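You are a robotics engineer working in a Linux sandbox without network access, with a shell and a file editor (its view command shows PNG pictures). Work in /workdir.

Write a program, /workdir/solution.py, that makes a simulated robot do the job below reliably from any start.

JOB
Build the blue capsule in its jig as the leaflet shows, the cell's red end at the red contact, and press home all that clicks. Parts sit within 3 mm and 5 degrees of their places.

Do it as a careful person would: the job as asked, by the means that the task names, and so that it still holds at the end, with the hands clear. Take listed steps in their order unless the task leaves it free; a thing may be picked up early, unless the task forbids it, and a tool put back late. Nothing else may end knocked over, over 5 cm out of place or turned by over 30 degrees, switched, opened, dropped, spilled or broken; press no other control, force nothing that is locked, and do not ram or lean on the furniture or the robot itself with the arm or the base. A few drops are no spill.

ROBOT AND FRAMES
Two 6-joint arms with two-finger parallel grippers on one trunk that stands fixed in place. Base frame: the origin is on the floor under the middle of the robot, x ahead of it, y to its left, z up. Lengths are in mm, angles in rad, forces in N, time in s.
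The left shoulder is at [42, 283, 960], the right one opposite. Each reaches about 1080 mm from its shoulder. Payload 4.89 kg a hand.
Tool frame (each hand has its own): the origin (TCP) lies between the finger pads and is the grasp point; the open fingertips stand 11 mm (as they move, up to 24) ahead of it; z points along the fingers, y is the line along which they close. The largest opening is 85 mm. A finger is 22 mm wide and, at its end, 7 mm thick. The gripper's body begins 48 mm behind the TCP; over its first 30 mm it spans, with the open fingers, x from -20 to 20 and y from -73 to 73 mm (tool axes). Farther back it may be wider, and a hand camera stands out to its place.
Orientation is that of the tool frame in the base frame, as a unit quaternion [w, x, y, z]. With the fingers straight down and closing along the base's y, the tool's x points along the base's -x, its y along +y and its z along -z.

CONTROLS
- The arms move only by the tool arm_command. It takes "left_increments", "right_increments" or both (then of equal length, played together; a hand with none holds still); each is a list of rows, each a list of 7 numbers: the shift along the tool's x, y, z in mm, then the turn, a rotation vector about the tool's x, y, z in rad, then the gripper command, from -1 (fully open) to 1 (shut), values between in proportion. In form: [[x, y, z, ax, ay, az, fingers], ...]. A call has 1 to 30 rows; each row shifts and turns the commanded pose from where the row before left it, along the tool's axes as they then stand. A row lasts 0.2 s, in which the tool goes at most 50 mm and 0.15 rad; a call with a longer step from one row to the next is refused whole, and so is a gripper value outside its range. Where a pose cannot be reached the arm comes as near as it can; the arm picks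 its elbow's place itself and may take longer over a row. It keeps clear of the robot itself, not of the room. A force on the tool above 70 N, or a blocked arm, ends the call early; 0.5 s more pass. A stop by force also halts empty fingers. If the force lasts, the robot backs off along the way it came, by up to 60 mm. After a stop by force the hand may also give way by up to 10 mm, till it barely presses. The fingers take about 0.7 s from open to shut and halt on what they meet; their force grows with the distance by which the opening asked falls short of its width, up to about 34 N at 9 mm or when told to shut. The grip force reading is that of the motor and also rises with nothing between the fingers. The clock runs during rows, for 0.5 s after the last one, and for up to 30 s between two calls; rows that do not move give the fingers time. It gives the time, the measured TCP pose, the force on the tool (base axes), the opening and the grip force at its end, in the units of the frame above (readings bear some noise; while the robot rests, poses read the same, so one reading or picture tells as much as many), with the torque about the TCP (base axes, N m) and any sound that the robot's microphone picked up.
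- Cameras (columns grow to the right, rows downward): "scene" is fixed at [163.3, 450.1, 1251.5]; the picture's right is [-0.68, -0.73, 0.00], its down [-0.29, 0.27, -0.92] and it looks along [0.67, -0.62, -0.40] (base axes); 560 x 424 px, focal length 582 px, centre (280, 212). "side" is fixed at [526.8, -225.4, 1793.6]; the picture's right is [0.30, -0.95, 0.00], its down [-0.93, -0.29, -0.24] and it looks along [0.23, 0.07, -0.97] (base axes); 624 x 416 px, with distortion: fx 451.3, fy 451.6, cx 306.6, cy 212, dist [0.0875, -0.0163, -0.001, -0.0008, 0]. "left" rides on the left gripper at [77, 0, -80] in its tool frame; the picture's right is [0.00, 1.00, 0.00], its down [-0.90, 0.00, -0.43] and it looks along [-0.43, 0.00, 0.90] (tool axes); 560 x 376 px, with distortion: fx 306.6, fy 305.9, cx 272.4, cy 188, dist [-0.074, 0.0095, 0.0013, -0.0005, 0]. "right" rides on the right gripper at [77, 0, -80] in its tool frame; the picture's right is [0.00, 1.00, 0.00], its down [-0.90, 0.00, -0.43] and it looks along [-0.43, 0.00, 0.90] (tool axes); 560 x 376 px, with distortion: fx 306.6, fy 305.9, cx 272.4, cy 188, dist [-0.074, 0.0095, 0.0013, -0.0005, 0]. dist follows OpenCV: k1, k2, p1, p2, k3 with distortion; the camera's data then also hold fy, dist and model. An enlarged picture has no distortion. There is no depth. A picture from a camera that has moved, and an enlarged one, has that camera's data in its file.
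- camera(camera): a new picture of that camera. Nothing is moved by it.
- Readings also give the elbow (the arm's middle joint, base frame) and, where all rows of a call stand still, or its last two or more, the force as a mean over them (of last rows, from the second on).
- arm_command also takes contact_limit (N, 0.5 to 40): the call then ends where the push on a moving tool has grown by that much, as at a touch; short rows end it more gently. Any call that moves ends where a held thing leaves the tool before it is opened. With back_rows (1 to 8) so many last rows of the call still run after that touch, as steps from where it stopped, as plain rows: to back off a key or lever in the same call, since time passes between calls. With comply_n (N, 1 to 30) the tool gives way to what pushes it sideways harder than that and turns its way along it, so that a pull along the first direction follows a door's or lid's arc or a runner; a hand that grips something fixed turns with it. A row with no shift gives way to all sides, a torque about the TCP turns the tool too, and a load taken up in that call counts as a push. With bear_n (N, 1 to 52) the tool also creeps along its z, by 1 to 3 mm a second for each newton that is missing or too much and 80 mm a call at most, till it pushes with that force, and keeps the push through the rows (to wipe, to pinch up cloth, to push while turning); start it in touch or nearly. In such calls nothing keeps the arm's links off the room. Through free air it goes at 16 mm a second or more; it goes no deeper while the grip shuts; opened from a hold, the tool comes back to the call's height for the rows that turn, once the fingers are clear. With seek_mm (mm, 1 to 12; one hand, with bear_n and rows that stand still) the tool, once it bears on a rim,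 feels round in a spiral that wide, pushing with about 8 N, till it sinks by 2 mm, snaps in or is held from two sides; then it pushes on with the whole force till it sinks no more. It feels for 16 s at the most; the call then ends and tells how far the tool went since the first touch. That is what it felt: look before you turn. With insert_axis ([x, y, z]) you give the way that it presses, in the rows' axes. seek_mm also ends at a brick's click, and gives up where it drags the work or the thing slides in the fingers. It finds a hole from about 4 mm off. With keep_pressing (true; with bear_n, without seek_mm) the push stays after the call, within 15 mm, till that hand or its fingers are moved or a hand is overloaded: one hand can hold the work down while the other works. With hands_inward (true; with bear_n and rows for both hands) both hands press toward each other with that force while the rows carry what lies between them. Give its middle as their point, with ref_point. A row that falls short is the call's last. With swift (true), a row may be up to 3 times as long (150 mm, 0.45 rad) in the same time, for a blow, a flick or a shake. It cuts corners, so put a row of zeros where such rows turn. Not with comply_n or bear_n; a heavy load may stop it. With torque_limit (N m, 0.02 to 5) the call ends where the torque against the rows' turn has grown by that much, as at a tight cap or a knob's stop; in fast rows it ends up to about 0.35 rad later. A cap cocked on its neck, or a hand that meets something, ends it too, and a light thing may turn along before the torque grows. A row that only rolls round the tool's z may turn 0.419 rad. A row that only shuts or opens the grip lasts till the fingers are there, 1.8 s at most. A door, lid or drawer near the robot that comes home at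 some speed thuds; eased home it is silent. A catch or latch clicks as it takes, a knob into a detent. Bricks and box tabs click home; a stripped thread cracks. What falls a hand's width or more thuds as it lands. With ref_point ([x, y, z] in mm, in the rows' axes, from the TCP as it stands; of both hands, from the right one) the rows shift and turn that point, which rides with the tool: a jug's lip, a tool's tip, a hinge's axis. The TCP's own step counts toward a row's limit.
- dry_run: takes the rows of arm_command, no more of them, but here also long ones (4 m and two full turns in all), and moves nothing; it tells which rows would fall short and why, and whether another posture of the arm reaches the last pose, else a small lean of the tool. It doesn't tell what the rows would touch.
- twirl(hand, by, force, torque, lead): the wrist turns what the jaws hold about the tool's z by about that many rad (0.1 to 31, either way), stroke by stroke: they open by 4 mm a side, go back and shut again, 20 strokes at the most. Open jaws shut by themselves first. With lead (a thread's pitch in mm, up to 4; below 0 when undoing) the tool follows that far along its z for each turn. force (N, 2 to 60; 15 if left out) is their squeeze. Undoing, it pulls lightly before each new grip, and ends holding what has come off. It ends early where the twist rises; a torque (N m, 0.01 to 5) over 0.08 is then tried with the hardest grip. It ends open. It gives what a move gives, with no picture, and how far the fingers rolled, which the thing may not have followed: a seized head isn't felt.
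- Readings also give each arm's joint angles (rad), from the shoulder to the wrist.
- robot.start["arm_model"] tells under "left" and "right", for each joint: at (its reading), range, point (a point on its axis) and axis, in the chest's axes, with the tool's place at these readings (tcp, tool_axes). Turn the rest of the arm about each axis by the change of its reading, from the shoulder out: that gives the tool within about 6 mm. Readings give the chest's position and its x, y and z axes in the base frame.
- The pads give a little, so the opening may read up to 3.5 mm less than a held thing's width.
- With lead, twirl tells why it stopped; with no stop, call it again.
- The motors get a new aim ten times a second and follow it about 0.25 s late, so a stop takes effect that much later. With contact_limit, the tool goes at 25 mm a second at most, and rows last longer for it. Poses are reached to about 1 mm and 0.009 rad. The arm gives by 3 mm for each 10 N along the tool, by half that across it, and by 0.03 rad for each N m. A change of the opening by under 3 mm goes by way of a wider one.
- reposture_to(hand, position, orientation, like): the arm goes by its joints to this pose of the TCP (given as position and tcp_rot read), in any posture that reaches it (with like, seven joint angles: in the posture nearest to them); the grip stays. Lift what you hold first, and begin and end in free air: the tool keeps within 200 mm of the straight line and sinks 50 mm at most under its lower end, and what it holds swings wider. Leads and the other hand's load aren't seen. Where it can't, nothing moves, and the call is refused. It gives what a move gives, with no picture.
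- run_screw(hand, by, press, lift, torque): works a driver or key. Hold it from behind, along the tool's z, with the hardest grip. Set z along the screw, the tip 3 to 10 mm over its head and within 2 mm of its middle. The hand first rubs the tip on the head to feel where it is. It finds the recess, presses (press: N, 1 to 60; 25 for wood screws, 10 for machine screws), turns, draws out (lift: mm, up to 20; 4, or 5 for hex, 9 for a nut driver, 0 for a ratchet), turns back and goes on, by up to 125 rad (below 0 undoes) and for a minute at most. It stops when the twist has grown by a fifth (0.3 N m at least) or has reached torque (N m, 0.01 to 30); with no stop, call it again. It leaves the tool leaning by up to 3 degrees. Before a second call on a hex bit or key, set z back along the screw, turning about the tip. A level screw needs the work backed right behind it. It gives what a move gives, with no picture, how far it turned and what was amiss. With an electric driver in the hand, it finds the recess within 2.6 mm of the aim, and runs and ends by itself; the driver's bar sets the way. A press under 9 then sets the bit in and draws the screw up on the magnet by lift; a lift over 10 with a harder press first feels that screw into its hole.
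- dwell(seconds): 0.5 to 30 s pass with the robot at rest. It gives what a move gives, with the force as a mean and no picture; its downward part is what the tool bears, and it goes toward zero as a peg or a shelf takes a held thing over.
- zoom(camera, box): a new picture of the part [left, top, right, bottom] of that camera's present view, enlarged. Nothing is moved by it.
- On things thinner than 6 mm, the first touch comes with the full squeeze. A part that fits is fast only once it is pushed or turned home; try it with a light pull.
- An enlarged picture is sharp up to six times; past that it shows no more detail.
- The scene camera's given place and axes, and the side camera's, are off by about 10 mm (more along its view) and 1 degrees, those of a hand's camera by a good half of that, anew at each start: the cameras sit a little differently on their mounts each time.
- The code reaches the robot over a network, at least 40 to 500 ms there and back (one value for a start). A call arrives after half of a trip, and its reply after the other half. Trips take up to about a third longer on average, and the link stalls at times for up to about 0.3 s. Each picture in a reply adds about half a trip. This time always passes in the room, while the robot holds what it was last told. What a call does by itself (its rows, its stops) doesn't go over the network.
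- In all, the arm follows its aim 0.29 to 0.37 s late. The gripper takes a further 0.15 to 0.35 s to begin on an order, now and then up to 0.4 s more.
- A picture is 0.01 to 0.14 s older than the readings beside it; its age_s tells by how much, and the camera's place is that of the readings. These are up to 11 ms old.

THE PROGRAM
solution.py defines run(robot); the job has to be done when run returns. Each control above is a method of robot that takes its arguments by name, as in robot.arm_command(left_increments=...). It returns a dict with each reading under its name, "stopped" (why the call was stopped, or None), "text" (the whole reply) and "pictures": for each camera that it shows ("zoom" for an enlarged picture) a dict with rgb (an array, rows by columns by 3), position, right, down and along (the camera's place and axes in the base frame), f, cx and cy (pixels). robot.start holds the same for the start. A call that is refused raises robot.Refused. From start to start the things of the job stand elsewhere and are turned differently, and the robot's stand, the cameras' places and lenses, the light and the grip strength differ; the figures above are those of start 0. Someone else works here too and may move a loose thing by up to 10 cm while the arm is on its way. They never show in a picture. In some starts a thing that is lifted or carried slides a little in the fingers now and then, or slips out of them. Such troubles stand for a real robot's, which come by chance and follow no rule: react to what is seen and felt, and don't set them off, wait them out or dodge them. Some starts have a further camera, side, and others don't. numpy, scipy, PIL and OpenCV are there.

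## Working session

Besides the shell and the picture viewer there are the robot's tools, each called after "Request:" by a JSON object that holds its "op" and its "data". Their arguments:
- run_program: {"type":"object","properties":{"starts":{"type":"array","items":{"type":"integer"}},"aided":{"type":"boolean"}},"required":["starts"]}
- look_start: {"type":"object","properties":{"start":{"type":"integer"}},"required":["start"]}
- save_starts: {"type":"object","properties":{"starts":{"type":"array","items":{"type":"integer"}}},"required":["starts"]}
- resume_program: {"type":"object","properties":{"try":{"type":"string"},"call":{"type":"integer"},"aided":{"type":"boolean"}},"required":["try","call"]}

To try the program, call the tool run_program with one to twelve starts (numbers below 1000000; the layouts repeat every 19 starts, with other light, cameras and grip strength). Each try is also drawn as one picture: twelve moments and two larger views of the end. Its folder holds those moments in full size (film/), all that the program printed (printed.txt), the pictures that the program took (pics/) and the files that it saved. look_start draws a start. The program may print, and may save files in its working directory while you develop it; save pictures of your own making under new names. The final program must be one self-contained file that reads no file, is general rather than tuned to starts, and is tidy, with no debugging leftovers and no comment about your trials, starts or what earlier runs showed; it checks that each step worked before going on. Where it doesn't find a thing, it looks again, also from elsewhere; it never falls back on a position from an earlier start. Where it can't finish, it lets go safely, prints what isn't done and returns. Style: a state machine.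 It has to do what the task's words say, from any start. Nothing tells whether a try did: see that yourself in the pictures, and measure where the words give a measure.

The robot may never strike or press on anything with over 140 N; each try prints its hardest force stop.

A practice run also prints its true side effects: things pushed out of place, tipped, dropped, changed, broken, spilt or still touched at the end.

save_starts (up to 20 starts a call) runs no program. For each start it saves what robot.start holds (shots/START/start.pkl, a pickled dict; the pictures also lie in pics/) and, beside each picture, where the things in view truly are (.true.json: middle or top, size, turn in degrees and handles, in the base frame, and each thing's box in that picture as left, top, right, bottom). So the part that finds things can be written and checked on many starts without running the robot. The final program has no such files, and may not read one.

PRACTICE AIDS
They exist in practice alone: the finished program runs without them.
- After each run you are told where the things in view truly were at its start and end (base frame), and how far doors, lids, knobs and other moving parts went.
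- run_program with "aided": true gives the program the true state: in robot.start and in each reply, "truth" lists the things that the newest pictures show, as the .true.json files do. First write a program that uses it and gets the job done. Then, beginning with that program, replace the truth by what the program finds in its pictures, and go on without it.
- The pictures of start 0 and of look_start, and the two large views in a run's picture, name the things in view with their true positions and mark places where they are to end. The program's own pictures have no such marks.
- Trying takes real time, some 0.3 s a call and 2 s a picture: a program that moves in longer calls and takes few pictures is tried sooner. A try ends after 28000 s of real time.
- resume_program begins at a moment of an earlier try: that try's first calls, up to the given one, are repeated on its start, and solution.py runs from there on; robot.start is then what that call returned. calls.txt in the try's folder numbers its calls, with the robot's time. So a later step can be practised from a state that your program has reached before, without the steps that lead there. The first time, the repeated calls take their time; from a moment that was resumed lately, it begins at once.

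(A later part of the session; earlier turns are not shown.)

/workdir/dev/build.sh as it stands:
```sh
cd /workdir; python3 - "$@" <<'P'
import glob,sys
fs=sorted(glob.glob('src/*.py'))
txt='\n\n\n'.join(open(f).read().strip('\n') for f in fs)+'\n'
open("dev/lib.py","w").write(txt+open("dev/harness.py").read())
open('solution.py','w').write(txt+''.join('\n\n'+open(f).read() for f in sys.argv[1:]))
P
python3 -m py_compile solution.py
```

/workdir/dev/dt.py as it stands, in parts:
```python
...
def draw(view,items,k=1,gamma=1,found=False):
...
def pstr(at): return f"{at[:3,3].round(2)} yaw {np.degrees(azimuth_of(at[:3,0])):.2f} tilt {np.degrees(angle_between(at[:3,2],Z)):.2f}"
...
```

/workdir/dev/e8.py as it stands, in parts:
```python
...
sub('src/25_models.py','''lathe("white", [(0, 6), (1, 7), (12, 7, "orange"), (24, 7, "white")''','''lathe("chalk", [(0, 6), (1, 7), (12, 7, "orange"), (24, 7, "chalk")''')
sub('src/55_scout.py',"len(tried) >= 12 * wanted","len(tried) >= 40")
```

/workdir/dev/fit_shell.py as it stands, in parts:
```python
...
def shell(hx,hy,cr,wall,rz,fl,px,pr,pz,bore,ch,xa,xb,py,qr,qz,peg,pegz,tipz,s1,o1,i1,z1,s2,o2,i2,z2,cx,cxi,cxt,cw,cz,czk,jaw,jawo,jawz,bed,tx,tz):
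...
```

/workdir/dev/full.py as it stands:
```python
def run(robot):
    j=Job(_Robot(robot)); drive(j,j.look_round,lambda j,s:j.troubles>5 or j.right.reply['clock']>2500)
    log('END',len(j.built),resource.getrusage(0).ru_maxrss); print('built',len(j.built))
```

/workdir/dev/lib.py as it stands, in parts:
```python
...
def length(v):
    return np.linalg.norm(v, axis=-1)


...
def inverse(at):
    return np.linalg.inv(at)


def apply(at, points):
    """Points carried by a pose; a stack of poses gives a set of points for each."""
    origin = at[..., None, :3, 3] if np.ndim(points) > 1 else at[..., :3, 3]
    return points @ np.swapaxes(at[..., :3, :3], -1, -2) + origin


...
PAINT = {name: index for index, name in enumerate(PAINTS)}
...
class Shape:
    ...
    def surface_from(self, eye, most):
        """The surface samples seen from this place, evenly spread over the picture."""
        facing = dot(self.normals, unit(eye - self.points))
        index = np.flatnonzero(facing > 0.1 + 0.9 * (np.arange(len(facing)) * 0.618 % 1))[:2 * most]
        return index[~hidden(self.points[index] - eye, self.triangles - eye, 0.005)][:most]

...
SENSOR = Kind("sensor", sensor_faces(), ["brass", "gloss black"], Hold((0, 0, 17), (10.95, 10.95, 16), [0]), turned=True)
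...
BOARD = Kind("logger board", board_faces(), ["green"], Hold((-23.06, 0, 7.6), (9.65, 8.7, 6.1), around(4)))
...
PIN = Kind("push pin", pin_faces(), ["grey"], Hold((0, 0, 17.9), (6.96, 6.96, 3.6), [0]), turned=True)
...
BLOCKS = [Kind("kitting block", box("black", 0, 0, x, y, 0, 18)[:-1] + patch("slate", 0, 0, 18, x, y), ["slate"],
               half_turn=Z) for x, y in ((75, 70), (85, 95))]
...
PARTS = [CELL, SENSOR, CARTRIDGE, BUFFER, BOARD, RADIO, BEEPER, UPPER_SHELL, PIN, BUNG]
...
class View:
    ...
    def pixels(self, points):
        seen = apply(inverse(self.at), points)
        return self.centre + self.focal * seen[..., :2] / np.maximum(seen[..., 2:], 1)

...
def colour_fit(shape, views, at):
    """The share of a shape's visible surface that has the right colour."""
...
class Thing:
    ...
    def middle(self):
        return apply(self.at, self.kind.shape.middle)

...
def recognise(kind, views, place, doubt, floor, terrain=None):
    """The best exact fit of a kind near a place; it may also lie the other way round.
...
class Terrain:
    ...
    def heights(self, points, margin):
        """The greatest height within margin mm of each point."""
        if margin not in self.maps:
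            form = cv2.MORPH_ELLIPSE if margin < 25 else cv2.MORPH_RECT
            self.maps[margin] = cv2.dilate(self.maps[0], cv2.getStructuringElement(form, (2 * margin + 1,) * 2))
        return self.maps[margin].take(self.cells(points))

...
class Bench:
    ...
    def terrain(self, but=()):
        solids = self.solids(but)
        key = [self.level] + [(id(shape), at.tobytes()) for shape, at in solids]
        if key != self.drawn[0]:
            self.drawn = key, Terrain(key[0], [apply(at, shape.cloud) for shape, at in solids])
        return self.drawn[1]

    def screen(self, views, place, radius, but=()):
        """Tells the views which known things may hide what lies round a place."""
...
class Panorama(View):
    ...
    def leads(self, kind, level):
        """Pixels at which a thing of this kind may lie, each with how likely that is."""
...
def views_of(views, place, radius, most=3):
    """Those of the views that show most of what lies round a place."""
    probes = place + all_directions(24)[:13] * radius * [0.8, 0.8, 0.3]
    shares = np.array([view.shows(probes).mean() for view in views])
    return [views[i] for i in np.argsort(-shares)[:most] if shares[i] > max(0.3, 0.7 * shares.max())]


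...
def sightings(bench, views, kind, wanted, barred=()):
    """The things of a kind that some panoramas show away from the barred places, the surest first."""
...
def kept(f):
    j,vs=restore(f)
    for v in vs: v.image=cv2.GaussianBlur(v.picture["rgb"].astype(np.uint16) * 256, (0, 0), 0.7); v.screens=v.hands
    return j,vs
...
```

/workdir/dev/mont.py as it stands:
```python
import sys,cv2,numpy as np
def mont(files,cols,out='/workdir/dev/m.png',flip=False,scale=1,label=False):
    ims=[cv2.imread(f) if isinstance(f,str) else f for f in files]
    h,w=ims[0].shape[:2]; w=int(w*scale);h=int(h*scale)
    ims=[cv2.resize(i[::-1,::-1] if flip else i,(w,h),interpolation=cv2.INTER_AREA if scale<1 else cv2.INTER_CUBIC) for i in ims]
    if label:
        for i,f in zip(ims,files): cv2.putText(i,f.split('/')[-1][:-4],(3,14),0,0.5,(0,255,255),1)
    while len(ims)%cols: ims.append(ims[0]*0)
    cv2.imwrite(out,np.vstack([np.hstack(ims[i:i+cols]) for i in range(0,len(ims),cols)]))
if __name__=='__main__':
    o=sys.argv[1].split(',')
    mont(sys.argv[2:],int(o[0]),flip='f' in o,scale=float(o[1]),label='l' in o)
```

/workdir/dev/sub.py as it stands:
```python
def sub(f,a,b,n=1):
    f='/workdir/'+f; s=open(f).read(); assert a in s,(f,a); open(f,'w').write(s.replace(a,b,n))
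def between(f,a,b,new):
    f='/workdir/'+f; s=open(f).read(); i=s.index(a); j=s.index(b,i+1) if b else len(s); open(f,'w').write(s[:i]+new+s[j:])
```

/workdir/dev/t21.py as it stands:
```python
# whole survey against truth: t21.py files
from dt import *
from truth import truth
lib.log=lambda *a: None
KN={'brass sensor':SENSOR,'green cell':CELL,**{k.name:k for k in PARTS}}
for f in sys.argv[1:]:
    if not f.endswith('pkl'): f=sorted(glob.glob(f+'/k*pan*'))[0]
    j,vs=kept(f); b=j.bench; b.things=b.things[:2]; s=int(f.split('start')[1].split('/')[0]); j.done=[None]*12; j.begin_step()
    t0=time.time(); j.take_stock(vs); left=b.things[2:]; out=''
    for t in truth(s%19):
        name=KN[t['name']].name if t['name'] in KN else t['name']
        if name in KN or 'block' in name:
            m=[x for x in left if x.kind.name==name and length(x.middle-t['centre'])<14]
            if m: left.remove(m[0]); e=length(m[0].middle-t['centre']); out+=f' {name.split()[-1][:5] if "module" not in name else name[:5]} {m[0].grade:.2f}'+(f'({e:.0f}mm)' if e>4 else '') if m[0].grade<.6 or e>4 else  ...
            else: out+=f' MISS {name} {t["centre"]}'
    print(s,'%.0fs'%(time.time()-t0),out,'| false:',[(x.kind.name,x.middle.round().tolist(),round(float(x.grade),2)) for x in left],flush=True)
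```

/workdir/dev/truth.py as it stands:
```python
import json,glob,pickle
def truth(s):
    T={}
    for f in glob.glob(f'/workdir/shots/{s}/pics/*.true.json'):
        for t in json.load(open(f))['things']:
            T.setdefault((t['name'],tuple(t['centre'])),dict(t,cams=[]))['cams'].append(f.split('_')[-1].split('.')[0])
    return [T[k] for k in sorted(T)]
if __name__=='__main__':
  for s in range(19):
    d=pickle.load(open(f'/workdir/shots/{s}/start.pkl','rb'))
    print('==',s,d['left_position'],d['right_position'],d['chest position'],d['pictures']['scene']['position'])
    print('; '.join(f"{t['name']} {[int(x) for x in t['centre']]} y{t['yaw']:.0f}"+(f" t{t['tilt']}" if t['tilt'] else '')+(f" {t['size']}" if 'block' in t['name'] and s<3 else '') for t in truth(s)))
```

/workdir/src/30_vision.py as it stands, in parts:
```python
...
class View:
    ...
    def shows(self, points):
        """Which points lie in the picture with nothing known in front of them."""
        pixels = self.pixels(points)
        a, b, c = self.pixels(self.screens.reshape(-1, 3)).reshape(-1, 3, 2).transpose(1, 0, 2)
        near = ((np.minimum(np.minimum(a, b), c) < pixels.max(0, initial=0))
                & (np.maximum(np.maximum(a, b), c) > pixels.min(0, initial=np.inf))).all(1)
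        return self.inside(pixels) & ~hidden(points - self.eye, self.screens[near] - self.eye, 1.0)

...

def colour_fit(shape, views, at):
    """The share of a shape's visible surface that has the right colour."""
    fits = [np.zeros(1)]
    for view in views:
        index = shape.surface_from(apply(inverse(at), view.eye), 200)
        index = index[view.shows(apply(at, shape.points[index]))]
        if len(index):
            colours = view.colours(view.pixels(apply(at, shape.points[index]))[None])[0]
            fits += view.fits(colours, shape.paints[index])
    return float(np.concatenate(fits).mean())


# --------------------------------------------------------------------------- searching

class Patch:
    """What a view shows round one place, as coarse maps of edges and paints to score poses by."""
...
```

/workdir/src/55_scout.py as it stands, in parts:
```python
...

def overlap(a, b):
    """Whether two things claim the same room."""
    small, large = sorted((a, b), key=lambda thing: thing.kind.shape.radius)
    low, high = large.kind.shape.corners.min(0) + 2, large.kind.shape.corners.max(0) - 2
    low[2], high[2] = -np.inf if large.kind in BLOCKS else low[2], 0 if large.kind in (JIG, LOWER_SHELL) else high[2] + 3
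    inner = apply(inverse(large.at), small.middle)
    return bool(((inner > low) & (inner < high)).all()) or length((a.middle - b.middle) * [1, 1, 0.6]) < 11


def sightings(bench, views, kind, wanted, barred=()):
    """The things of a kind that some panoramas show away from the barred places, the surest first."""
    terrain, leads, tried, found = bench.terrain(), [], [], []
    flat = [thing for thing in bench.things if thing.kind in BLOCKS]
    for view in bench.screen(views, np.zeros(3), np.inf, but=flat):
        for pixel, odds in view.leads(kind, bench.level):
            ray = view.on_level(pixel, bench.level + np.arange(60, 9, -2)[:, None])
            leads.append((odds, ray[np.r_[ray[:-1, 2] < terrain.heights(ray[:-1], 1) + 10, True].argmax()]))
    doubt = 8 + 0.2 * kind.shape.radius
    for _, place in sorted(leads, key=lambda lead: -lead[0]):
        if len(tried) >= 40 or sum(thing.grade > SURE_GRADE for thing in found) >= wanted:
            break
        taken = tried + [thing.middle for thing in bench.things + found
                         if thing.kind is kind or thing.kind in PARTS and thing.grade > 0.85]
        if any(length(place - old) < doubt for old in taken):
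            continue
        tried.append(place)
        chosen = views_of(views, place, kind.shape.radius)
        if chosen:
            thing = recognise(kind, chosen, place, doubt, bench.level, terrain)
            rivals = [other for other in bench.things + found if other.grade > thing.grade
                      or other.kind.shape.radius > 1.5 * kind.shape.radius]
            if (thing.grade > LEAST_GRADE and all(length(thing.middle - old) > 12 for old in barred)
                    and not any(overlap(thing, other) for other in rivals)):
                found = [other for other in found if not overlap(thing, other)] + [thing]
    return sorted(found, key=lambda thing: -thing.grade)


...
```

```bash
cd /workdir && export OMP_NUM_THREADS=1; grep stock runs/023_start115/log.txt | cut -c1-300; cat > dev/t22.py <<'P'
from dt import *
lib.log=lambda *a: None
ims=[]
for f,kind,p in ((115,BOARD,[624,-292,765]),(120,PIN,[682,-610,751]),(125,SENSOR,[876,339,757]),(131,BOARD,[747,-378,765]),(131,BLOCKS[0],[726,-434,749]),(118,BLOCKS[0],[738,-390,749])):
    j,vs=kept(sorted(glob.glob(f'runs/023_start{f}/k*_pan.pkl'))[0]); p=np.array(p,float); b=j.bench; b.things=b.things[:2]
    if kind not in BLOCKS:
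        for k in BLOCKS[::-1]: b.things+=sightings(b,vs,k,1)[:1]
    b.screen(vs,p,np.inf,but=b.things[2:]); ch=views_of(vs,p,kind.shape.radius)
    t=recognise(kind,ch,p,12,b.level,b.terrain()); print(f,len(ch),pstr(t.at),t.grade,colour_fit(kind.shape,ch,t.at),[x.middle.round() for x in b.things[2:]],b.terrain().heights(p,15))
    for v in ch:
        L=list(v.leads(kind,b.level)); print('   leads',len(L),[(round(float(o),2),round(length(px-v.pixels(p)))) for px,o in L if length(px-v.pixels(p))<60])
        k=60/kind.shape.radius; q=((v.pixels(p)+.5)*k).astype(int); ims.append(cv2.getRectSubPix(draw(v,[(kind.shape,t.at)],k),(270,270),tuple(map(float,q))))
mont(ims,5,scale=.85)
P
python3 dev/t22.py
```

```text
[94]   stock kitting block [788. 171. 749.] 0.89; kitting block [ 693. -334.  751.] 0.78; upper shell [ 915. -422.  752.] 0.97; cell [893.  55. 749.] 0.82; rubber buffer [694.  56. 757.] 0.80; rubber buffer [821. 294. 761.] 0.74; sensor [775. 289. 757.] 0.53; drying cartridge [800.  37. 758.] 0.41; 
[288]   stock kitting block [786. 171. 748.] 0.87; kitting block [ 692. -333.  750.] 0.83; upper shell [ 915. -422.  752.] 0.98; logger board [ 624. -293.  764.] 0.80; radio module [921. -30. 749.] 0.67; push pin [ 717. -462.  752.] 0.83; push pin [706. -66. 755.] 0.78; rubber bung [ 925. -234.  748
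115 1 [ 621.84 -292.85  752.91] yaw -171.77 tilt 1.11 0.7095877262570264 0.9191347043758573 [array([788., 171., 749.]), array([ 693., -334.,  751.])] 759.1391
   leads 1 [(0.45, 9)]
120 1 [ 684.85 -610.66  743.29] yaw -27.64 tilt 3.24 0.8311237329193721 0.9779429100639191 [array([809.,   6., 750.]), array([ 739., -492.,  750.])] 740.1203
   leads 25 [(0.45, 4), (0.76, 7)]
125 1 [879.09 345.78 743.01] yaw -15.64 tilt 14.27 0.6885631016719832 0.7879484700205833 [array([846., 203., 750.]), array([ 738., -291.,  750.])] 740.02075
   leads 41 [(0.45, 0), (0.79, 7)]
131 2 [ 746.35 -376.82  759.11] yaw -13.57 tilt 176.83 0.5910387679969236 0.7143148743266476 [array([788.,  71., 749.]), array([774.,  51., 766.])] 739.7
   leads 1 [(0.45, 4)]
   leads 1 [(0.45, 4)]
131 2 [ 725.38 -432.96  739.1 ] yaw -73.14 tilt 1.04 0.6522585641878745 0.7731188297790036 [] 739.7
   leads 1 [(0.45, 38)]
   leads 2 [(0.45, 41)]
118 2 [ 737.88 -392.55  741.1 ] yaw 90.04 tilt 1.83 0.9300416549479318 0.9918862578856266 [] 739.813
   leads 1 [(0.45, 25)]
   leads 1 [(0.45, 24)]
```

View /workdir/dev/m.png

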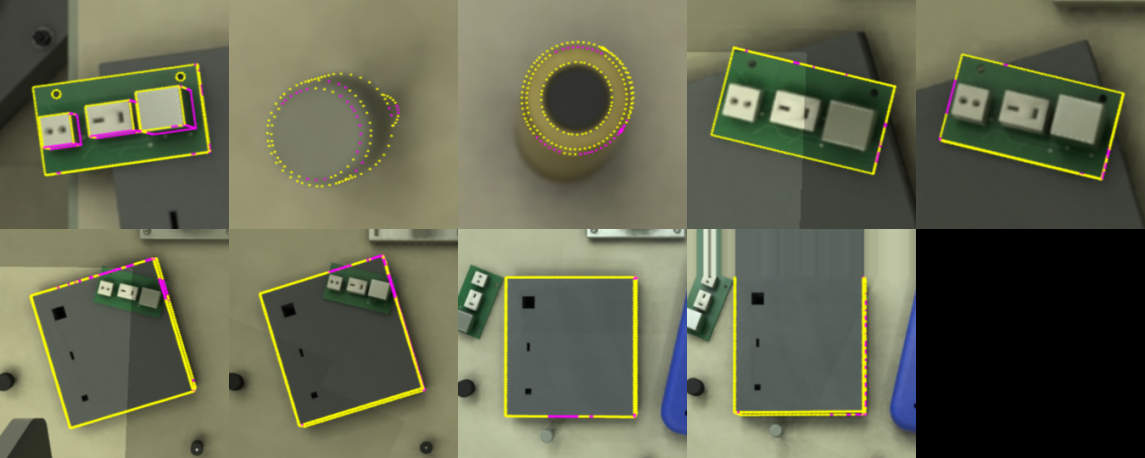

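```bash
cd /workdir && export OMP_NUM_THREADS=1; cat > dev/e9.py <<'P'
from sub import *
between('src/30_vision.py',"def colour_fit","# --------------------------------------------------------------------------- searching",'''def colour_fit(shape, views, at):
    """The share of a shape's visible surface that has the right colour; less where a main paint is lacking."""
    fits, counts = np.zeros((2, len(PAINT)))
    for view in views:
        index = shape.surface_from(apply(inverse(at), view.eye), 200)
        index = index[view.shows(apply(at, shape.points[index]))]
        if len(index):
            colours, paints = view.colours(view.pixels(apply(at, shape.points[index]))[None])[0], shape.paints[index]
            fits += np.bincount(paints, view.fits(colours, paints)[0], len(PAINT))
            counts += np.bincount(paints, minlength=len(PAINT))
    main = counts > 0.12 * counts.sum()
    return float(np.min(0.3 + fits[main] / counts[main], initial=fits.sum() / (counts.sum() + 1)))


''')
S='src/55_scout.py'
sub(S,"    terrain, leads, tried, found = bench.terrain(), [], [], []\n","    terrain, leads, tried, found = bench.terrain(but=bench.things * (kind in BLOCKS)), [], [], []\n")
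between(S,"def overlap","def sightings",'''def overlap(a, b):
    """Whether two things claim the same room. Parts may lie on the jig or on a block, and in the shell."""
    small, large = sorted((a, b), key=lambda thing: thing.kind.shape.radius)
    low, high = large.kind.shape.corners.min(0) + 2, large.kind.shape.corners.max(0) - 2
    high[2] = high[2] + 3 if large.kind in PARTS else 13 if large.kind in BLOCKS else 0
    inner = apply(inverse(large.at), small.middle)
    return bool(((inner > low) & (inner < high)).all()) or length((a.middle - b.middle) * [1, 1, 0.6]) < 11


''')
P
cd dev && python3 e9.py && cd .. && bash dev/build.sh dev/harness.py dev/full.py
cat > dev/sv.sh <<'P'
cd /workdir; export OMP_NUM_THREADS=1; R=("$@"); n=$(( (${#R[@]}+1)/2 )); python3 dev/t21.py ${R[@]:0:$n} > /tmp/a.txt & python3 dev/t21.py ${R[@]:$n} > /tmp/b.txt; wait; cat /tmp/a.txt /tmp/b.txt
P
bash dev/sv.sh runs/023_*
```

```text
115 13s  senso 0.53 MISS drying cartridge [800.0, 38.0, 758.0] MISS logger board [624.0, -292.0, 765.0] radio 0.54 | false: [('drying cartridge', [621.0, -293.0, 762.0], 0.52)]
116 9s  | false: []
118 13s  cartr 0.55 MISS kitting block [738.0, -390.0, 749.0] radio 0.45(5mm) | false: [('kitting block', [816.0, 102.0, 760.0], 0.8)]
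119 12s  cartr 0.55 radio 0.57(5mm) | false: [('kitting block', [911.0, 76.0, 748.0], 0.79)]
120 11s  MISS drying cartridge [927.0, -143.0, 758.0] MISS push pin [682.0, -610.0, 751.0] radio 0.55 | false: [('push pin', [693.0, -607.0, 785.0], 0.79), ('drying cartridge', [764.0, -230.0, 763.0], 0.46)]
121 9s  cartr 0.50 radio 0.51 | false: []
123 12s  cartr 0.70(8mm) radio 0.59 | false: []
124 10s  senso 0.77(7mm) MISS drying cartridge [744.0, 49.0, 758.0] radio 0.56 | false: [('drying cartridge', [763.0, -26.0, 761.0], 0.49)]
125 9s  senso 0.42 | false: []
126 9s  MISS drying cartridge [707.0, 126.0, 758.0] radio 0.56 | false: [('drying cartridge', [812.0, -131.0, 760.0], 0.5)]
128 12s  cartr 0.51 radio 0.55 | false: []
131 11s  cartr 0.51 radio 0.56(5mm) | false: []
```

```bash
cd /workdir && wc -l src/* && cat dev/build.sh && cat dev/sv.sh && cat dev/t21.py
```

```text
   113 src/10_geometry.py
   166 src/20_shapes.py
   100 src/25_models.py
    64 src/27_gripper.py
   141 src/28_kinds.py
   335 src/30_vision.py
    59 src/35_recognise.py
   177 src/40_arm.py
    70 src/45_bench.py
   122 src/50_hand.py
   195 src/55_scout.py
    99 src/60_grasping.py
   168 src/65_handling.py
    18 src/68_steps.py
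   476 src/70_job.py
  2303 total
cd /workdir; python3 - "$@" <<'P'
import glob,sys
fs=sorted(glob.glob('src/*.py'))
txt='\n\n\n'.join(open(f).read().strip('\n') for f in fs)+'\n'
open("dev/lib.py","w").write(txt+open("dev/harness.py").read())
open('solution.py','w').write(txt+''.join('\n\n'+open(f).read() for f in sys.argv[1:]))
P
python3 -m py_compile solution.py
cd /workdir; export OMP_NUM_THREADS=1; R=("$@"); n=$(( (${#R[@]}+1)/2 )); python3 dev/t21.py ${R[@]:0:$n} > /tmp/a.txt & python3 dev/t21.py ${R[@]:$n} > /tmp/b.txt; wait; cat /tmp/a.txt /tmp/b.txt
# whole survey against truth: t21.py files
from dt import *
from truth import truth
lib.log=lambda *a: None
KN={'brass sensor':SENSOR,'green cell':CELL,**{k.name:k for k in PARTS}}
for f in sys.argv[1:]:
    if not f.endswith('pkl'): f=sorted(glob.glob(f+'/k*pan*'))[0]
    j,vs=kept(f); b=j.bench; b.things=b.things[:2]; s=int(f.split('start')[1].split('/')[0]); j.done=[None]*12; j.begin_step()
    t0=time.time(); j.take_stock(vs); left=b.things[2:]; out=''
    for t in truth(s%19):
        name=KN[t['name']].name if t['name'] in KN else t['name']
        if name in KN or 'block' in name:
            m=[x for x in left if x.kind.name==name and length(x.middle-t['centre'])<14]
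            if m: left.remove(m[0]); e=length(m[0].middle-t['centre']); out+=f' {name.split()[-1][:5] if "module" not in name else name[:5]} {m[0].grade:.2f}'+(f'({e:.0f}mm)' if e>4 else '') if m[0].grade<.6 or e>4 else ''
            else: out+=f' MISS {name} {t["centre"]}'
    print(s,'%.0fs'%(time.time()-t0),out,'| false:',[(x.kind.name,x.middle.round().tolist(),round(float(x.grade),2)) for x in left],flush=True)
```

```bash
cd /workdir && cat src/55_scout.py && cat src/35_recognise.py
```

```text
# ---------------------------------------------------------------------- finding things

WORK_AREA = np.array([[540.0, -760.0], [1160.0, 470.0]])  # what the two arms reach of a table ahead


def within(points, area):
    return ((points[..., :2] > area[0]) & (points[..., :2] < area[1])).all(-1)


def crossing(eye_a, rays_a, eye_b, rays_b):
    """Where pairs of rays come nearest to each other, and how near."""
    normals = np.cross(rays_a, rays_b)
    reach = dot(np.cross(eye_b - eye_a, rays_b), normals) / np.maximum(dot(normals, normals), 1e-9)
    gap = dot(unit(normals), eye_b - eye_a)
    return eye_a + rays_a * reach[..., None] + unit(normals) * gap[..., None] / 2, np.abs(gap)


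def table_colour(views, level):
    colours = []
    for view in views:
        pixels = np.stack(grid(*(np.arange(0, size, 5) for size in view.size)), -1)
        colours.append(view.colours(pixels[None, within(view.on_level(pixels, level), WORK_AREA)])[0])
    colours = np.concatenate(colours)
    return np.median(colours[colours[:, 1] > np.percentile(colours[:, 1], 40)], 0)


def stereo_points(first, second):
    """The places of the small marks that both views show."""
    sift = cv2.SIFT_create(contrastThreshold=0.02)
    (marks_a, codes_a), (marks_b, codes_b) = (
        sift.detectAndCompute(cv2.cvtColor(view.picture["rgb"], cv2.COLOR_RGB2GRAY), None)
        for view in (first, second))
    pairs = np.array([(marks_a[best.queryIdx].pt, marks_b[best.trainIdx].pt)
                      for best, rival in cv2.BFMatcher().knnMatch(codes_a, codes_b, 2)
                      if best.distance < 0.8 * rival.distance]).reshape(-1, 2, 2)
    points, gaps = crossing(first.eye, first.rays(pairs[:, 0]), second.eye, second.rays(pairs[:, 1]))
    return points[gaps < 12]


def leaflet_shape(points, level):
    """The leaflet is the one tall thing near the work: a leaning sheet on a stand."""
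    points = points[(points[:, 2] > level + 30) & within(points, WORK_AREA + [[0, 0], [250, 0]])]
    if len(points) < 20:
        raise Trouble("the leaflet is not in sight")
    a, b, c = points[np.random.default_rng(0).integers(len(points), size=(3, 500))]
    normals = unit(np.cross(b - a, c - a))
    flat = (np.abs(dot(points - a[:, None], normals[:, None])) < 8) & (length(normals[:, :2]) > 0.7)[:, None]
    points = points[flat[flat.sum(1).argmax()]]
    points = points[cKDTree(points).query(points, 3)[0][:, -1] < 60]
    if len(points) < 20:
        raise Trouble("the leaflet is not in sight")
    normal = np.linalg.svd(points - points.mean(0))[2][-1]
    sheet = pose(points.mean(0), axes_from(Z, normal * -np.sign(normal[0])))
    across, up, _ = apply(inverse(sheet), points).T
    foot = (level - sheet[2, 3]) / sheet[2, 1]
    left, right, top = across.min() - 25, across.max() + 25, up.max() + 25
    faces = box("white", (left + right) / 2, (foot + top) / 2, (right - left) / 2, (top - foot) / 2, -1, 0)
    return Shape([(apply(sheet, corners), paint) for corners, paint in faces[-1:]])


def blobs(view, paint, smallest, largest, level, narrowest=1):
    """The middle pixels of the patches of a paint whose area, in square mm, is in this range."""
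    mask = likeness(view.tones(view.image[::2, ::2] / np.float32(256)), PAINT[paint]) > 0.5
    mask[mask] = view.inside(2 * np.argwhere(mask)[:, ::-1])
    mask = cv2.morphologyEx(mask.astype(np.uint8), cv2.MORPH_OPEN, np.ones((narrowest, narrowest)))
    _, _, stats, middles = cv2.connectedComponentsWithStats(mask)
    middles, areas = 2 * middles[1:], 4.0 * stats[1:, cv2.CC_STAT_AREA]
    areas *= (apply(inverse(view.at), view.on_level(middles, level))[:, 2] / view.focal) ** 2
    middles = middles[(areas > smallest) & (areas < largest)]
    return middles[view.shows(view.on_level(middles, level))]


def convex(mask):
    filled = mask.astype(np.uint8)
    if mask.any():
        cv2.fillConvexPoly(filled, cv2.convexHull(cv2.findNonZero(filled)), 1)
    return filled > 0


class Panorama(View):
    """Enlarged pictures from one place, joined into one that looks straight down on an area."""

    PER_MM = 1.8

    def __init__(self, hand, area, level):
        eye = apply(hand.at @ hand.camera.mount, np.zeros(3))
        x, y = (np.arange(low, high, 1 / self.PER_MM, np.float32) for low, high in area.T)
        ground = np.stack(np.broadcast_arrays(x, y[::-1, None], np.float32(level)), -1)
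        whole = hand.picture([0, 0, *hand.camera.size])
        hand.bench.screen([whole], eye, np.inf, but=hand.bench.things)
        coarse = ground[::8, ::8]
        image = whole.colours(whole.pixels(ground))
        self.mask = whole.shows(coarse.reshape(-1, 3)).reshape(coarse.shape[:2])
        table = likeness(whole.tones(image[::8, ::8]) * np.float32([0.8, 1, 1]), PAINT["table"]) > 0.5
        table = ndimage.binary_opening(table & self.mask, iterations=2)
        self.mask &= ndimage.binary_dilation(convex(table), iterations=4)
        image, wanted = image / whole.exposure, self.mask.copy()
        for _ in range(8):
            if wanted.mean() < 0.015:
                break
            need = ndimage.uniform_filter(wanted * 1.0, (40, 58), mode="constant")
            need = ndimage.gaussian_filter(need, 5, mode="constant") * wanted
            view = hand.look(coarse.reshape(-1, 3)[need.argmax()], 215)
            pixels = view.pixels(ground)
            new = view.inside(pixels)
            image[new] = view.colours(pixels)[new] / view.exposure
            wanted &= ~new[::8, ::8]
        picture = {"rgb": np.clip(image, 0, 255).astype(np.uint8), "position": eye, "down": -Y, "along": -Z,
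                   "f": self.PER_MM * (eye[2] - level), "cx": self.PER_MM * (eye[0] - x[0]) + 0.5,
                   "cy": self.PER_MM * (y[-1] - eye[1]) + 0.5}
        camera = Camera(picture)
        camera.table_colour = hand.camera.table_colour
        super().__init__(camera, picture, whole.hands)

    def inside(self, pixels):
        columns, rows = np.clip(pixels / 8 + 0.5, 0, np.array(self.mask.shape[::-1]) - 1).astype(int).T
        return super().inside(pixels) & self.mask[rows, columns]

    def rings(self):
        """For two small radii, the middle pixels of round outlines and how round they are."""
        field = Patch.edge_field(self.tones(self.image / np.float32(256)))
        y, x = np.mgrid[-27:28, -27:28]
        found = {}
        for radius in (7.2, 10.8):
            ring = np.exp(-0.5 * (np.hypot(x, y) / self.PER_MM - radius) ** 2) / (2 * np.pi * radius * self.PER_MM)
            score = sum(cv2.filter2D(field[..., i], -1, ring * wave(2 * np.arctan2(y, x)))
                        for i, wave in enumerate((np.cos, np.sin)))
            peaks = (score > 0.25) & (score == cv2.dilate(score, np.ones((31, 31))))
            found[radius] = list(zip(np.argwhere(peaks)[:, ::-1], score[peaks]))
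        return found

    def leads(self, kind, level):
        """Pixels at which a thing of this kind may lie, each with how likely that is."""
        size = kind.shape.radius
        leads = [(pixel, 0.45) for pixel in blobs(self, kind.paints[0], 0.2 * size ** 2, 4 * size ** 2, level,
                                                  41 if kind in BLOCKS else 1)]
        if size < 27:
            leads += self.rings[min(self.rings, key=lambda radius: abs(radius - kind.hold.halves[1]))]
        square = np.stack(grid(*[np.linspace(-0.35, 0.35, 9)] * 2), -1) * size * self.PER_MM
        for pixel, form in leads:
            tones = self.tones(self.colours((pixel + square)[None]))
            share = sum(likeness(tones, PAINT[paint]).mean() for paint in kind.paints)
            if share > 0.15:
                yield pixel, form * min(2 * share, 1)


def views_of(views, place, radius, most=3):
    """Those of the views that show most of what lies round a place."""
    probes = place + all_directions(24)[:13] * radius * [0.8, 0.8, 0.3]
    shares = np.array([view.shows(probes).mean() for view in views])
    return [views[i] for i in np.argsort(-shares)[:most] if shares[i] > max(0.3, 0.7 * shares.max())]


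def overlap(a, b):
    """Whether two things claim the same room. Parts may lie on the jig or on a block, and in the shell."""
    small, large = sorted((a, b), key=lambda thing: thing.kind.shape.radius)
    low, high = large.kind.shape.corners.min(0) + 2, large.kind.shape.corners.max(0) - 2
    high[2] = high[2] + 3 if large.kind in PARTS else 13 if large.kind in BLOCKS else 0
    inner = apply(inverse(large.at), small.middle)
    return bool(((inner > low) & (inner < high)).all()) or length((a.middle - b.middle) * [1, 1, 0.6]) < 11


def sightings(bench, views, kind, wanted, barred=()):
    """The things of a kind that some panoramas show away from the barred places, the surest first."""
    terrain, leads, tried, found = bench.terrain(but=bench.things * (kind in BLOCKS)), [], [], []
    flat = [thing for thing in bench.things if thing.kind in BLOCKS]
    for view in bench.screen(views, np.zeros(3), np.inf, but=flat):
        for pixel, odds in view.leads(kind, bench.level):
            ray = view.on_level(pixel, bench.level + np.arange(60, 9, -2)[:, None])
            leads.append((odds, ray[np.r_[ray[:-1, 2] < terrain.heights(ray[:-1], 1) + 10, True].argmax()]))
    doubt = 8 + 0.2 * kind.shape.radius
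    for _, place in sorted(leads, key=lambda lead: -lead[0]):
        if len(tried) >= 40 or sum(thing.grade > SURE_GRADE for thing in found) >= wanted:
            break
        taken = tried + [thing.middle for thing in bench.things + found
                         if thing.kind is kind or thing.kind in PARTS and thing.grade > 0.85]
        if any(length(place - old) < doubt for old in taken):
            continue
        tried.append(place)
        chosen = views_of(views, place, kind.shape.radius)
        if chosen:
            thing = recognise(kind, chosen, place, doubt, bench.level, terrain)
            rivals = [other for other in bench.things + found if other.grade > thing.grade
                      or other.kind.shape.radius > 1.5 * kind.shape.radius]
            if (thing.grade > LEAST_GRADE and all(length(thing.middle - old) > 12 for old in barred)
                    and not any(overlap(thing, other) for other in rivals)):
                found = [other for other in found if not overlap(thing, other)] + [thing]
    return sorted(found, key=lambda thing: -thing.grade)


def sameness(sights, views, point, enough=0.8):
    """A cost for looking at a point from nearly where it has been seen from already."""
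    return 2 * np.max([np.zeros(len(sights))]
                      + [enough - angle_between(sights, view.eye - point) for view in views], 0)
# ------------------------------------------------------------------------- recognising

LEAST_GRADE, SURE_GRADE = 0.4, 0.7


class Thing:
    """Something of a known kind at a pose; the grade tells how well the pictures bear it out."""

    def __init__(self, kind, at, grade=1.0):
        self.kind, self.at, self.grade = kind, at, grade

    @property
    def middle(self):
        return apply(self.at, self.kind.shape.middle)

    @property
    def lowest(self):
        return apply(self.at, self.kind.shape.corners)[:, 2].min()


def guesses(kind, views, place, doubt, floor, keep=10):
    """Rough fits of a kind near a place, all different and the best first."""
    patches = [Patch(view, place, kind.shape.radius + doubt + 4) for view in views]
    things = []
    for at, score in zip(*search(kind.shape, patches, kind.turns, place, doubt, floor, keep)):
        if not any(kind.alike(at, thing.at, 2.5, 0.3) for thing in things):
            things.append(Thing(kind, at, score))
    return things


def fitted(kind, views, at, reaches=(2, 1.2, 0.7, 0.4), **options):
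    at, support = refine(kind.shape, views, at, reaches, **options)
    return Thing(kind, at, support * colour_fit(kind.shape, views, at))


def recognise(kind, views, place, doubt, floor, terrain=None):
    """The best exact fit of a kind near a place; it may also lie the other way round.

    A thing neither sinks into the floor nor floats over the terrain.
    """
    def fit(at):
        reaches = (6, 4, 2, 1.2, 0.7, 0.4)[2 * (kind.shape.radius < 60):]
        thing = fitted(kind, views, at, reaches, least_share=0.7)
        upside_down = kind.nearest(thing.at, pose())[2, 2] < -0.7
        gap = terrain.headroom(apply(thing.at, kind.shape.points), 2) if terrain else 0
        thing.grade -= 0.1 * max(floor - 2.5 - thing.lowest, 0) + 0.02 * max(gap - 6, 0) + 0.06 * upside_down
        return thing

    rough = guesses(kind, views, place, doubt, floor)
    if rough[0].grade < 0.3:
        return rough[0]
    best = best_of(fit(thing.at) for thing in rough[:3] if thing.grade > 0.8 * rough[0].grade)
    if best.grade < LEAST_GRADE or kind not in PARTS:
        return best
    return best_of([best] + [fit(best.at @ flip) for flip in kind.flips[:1 if kind.turned else 3]])


def best_of(things):
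    return max(things, key=lambda thing: thing.grade)
```

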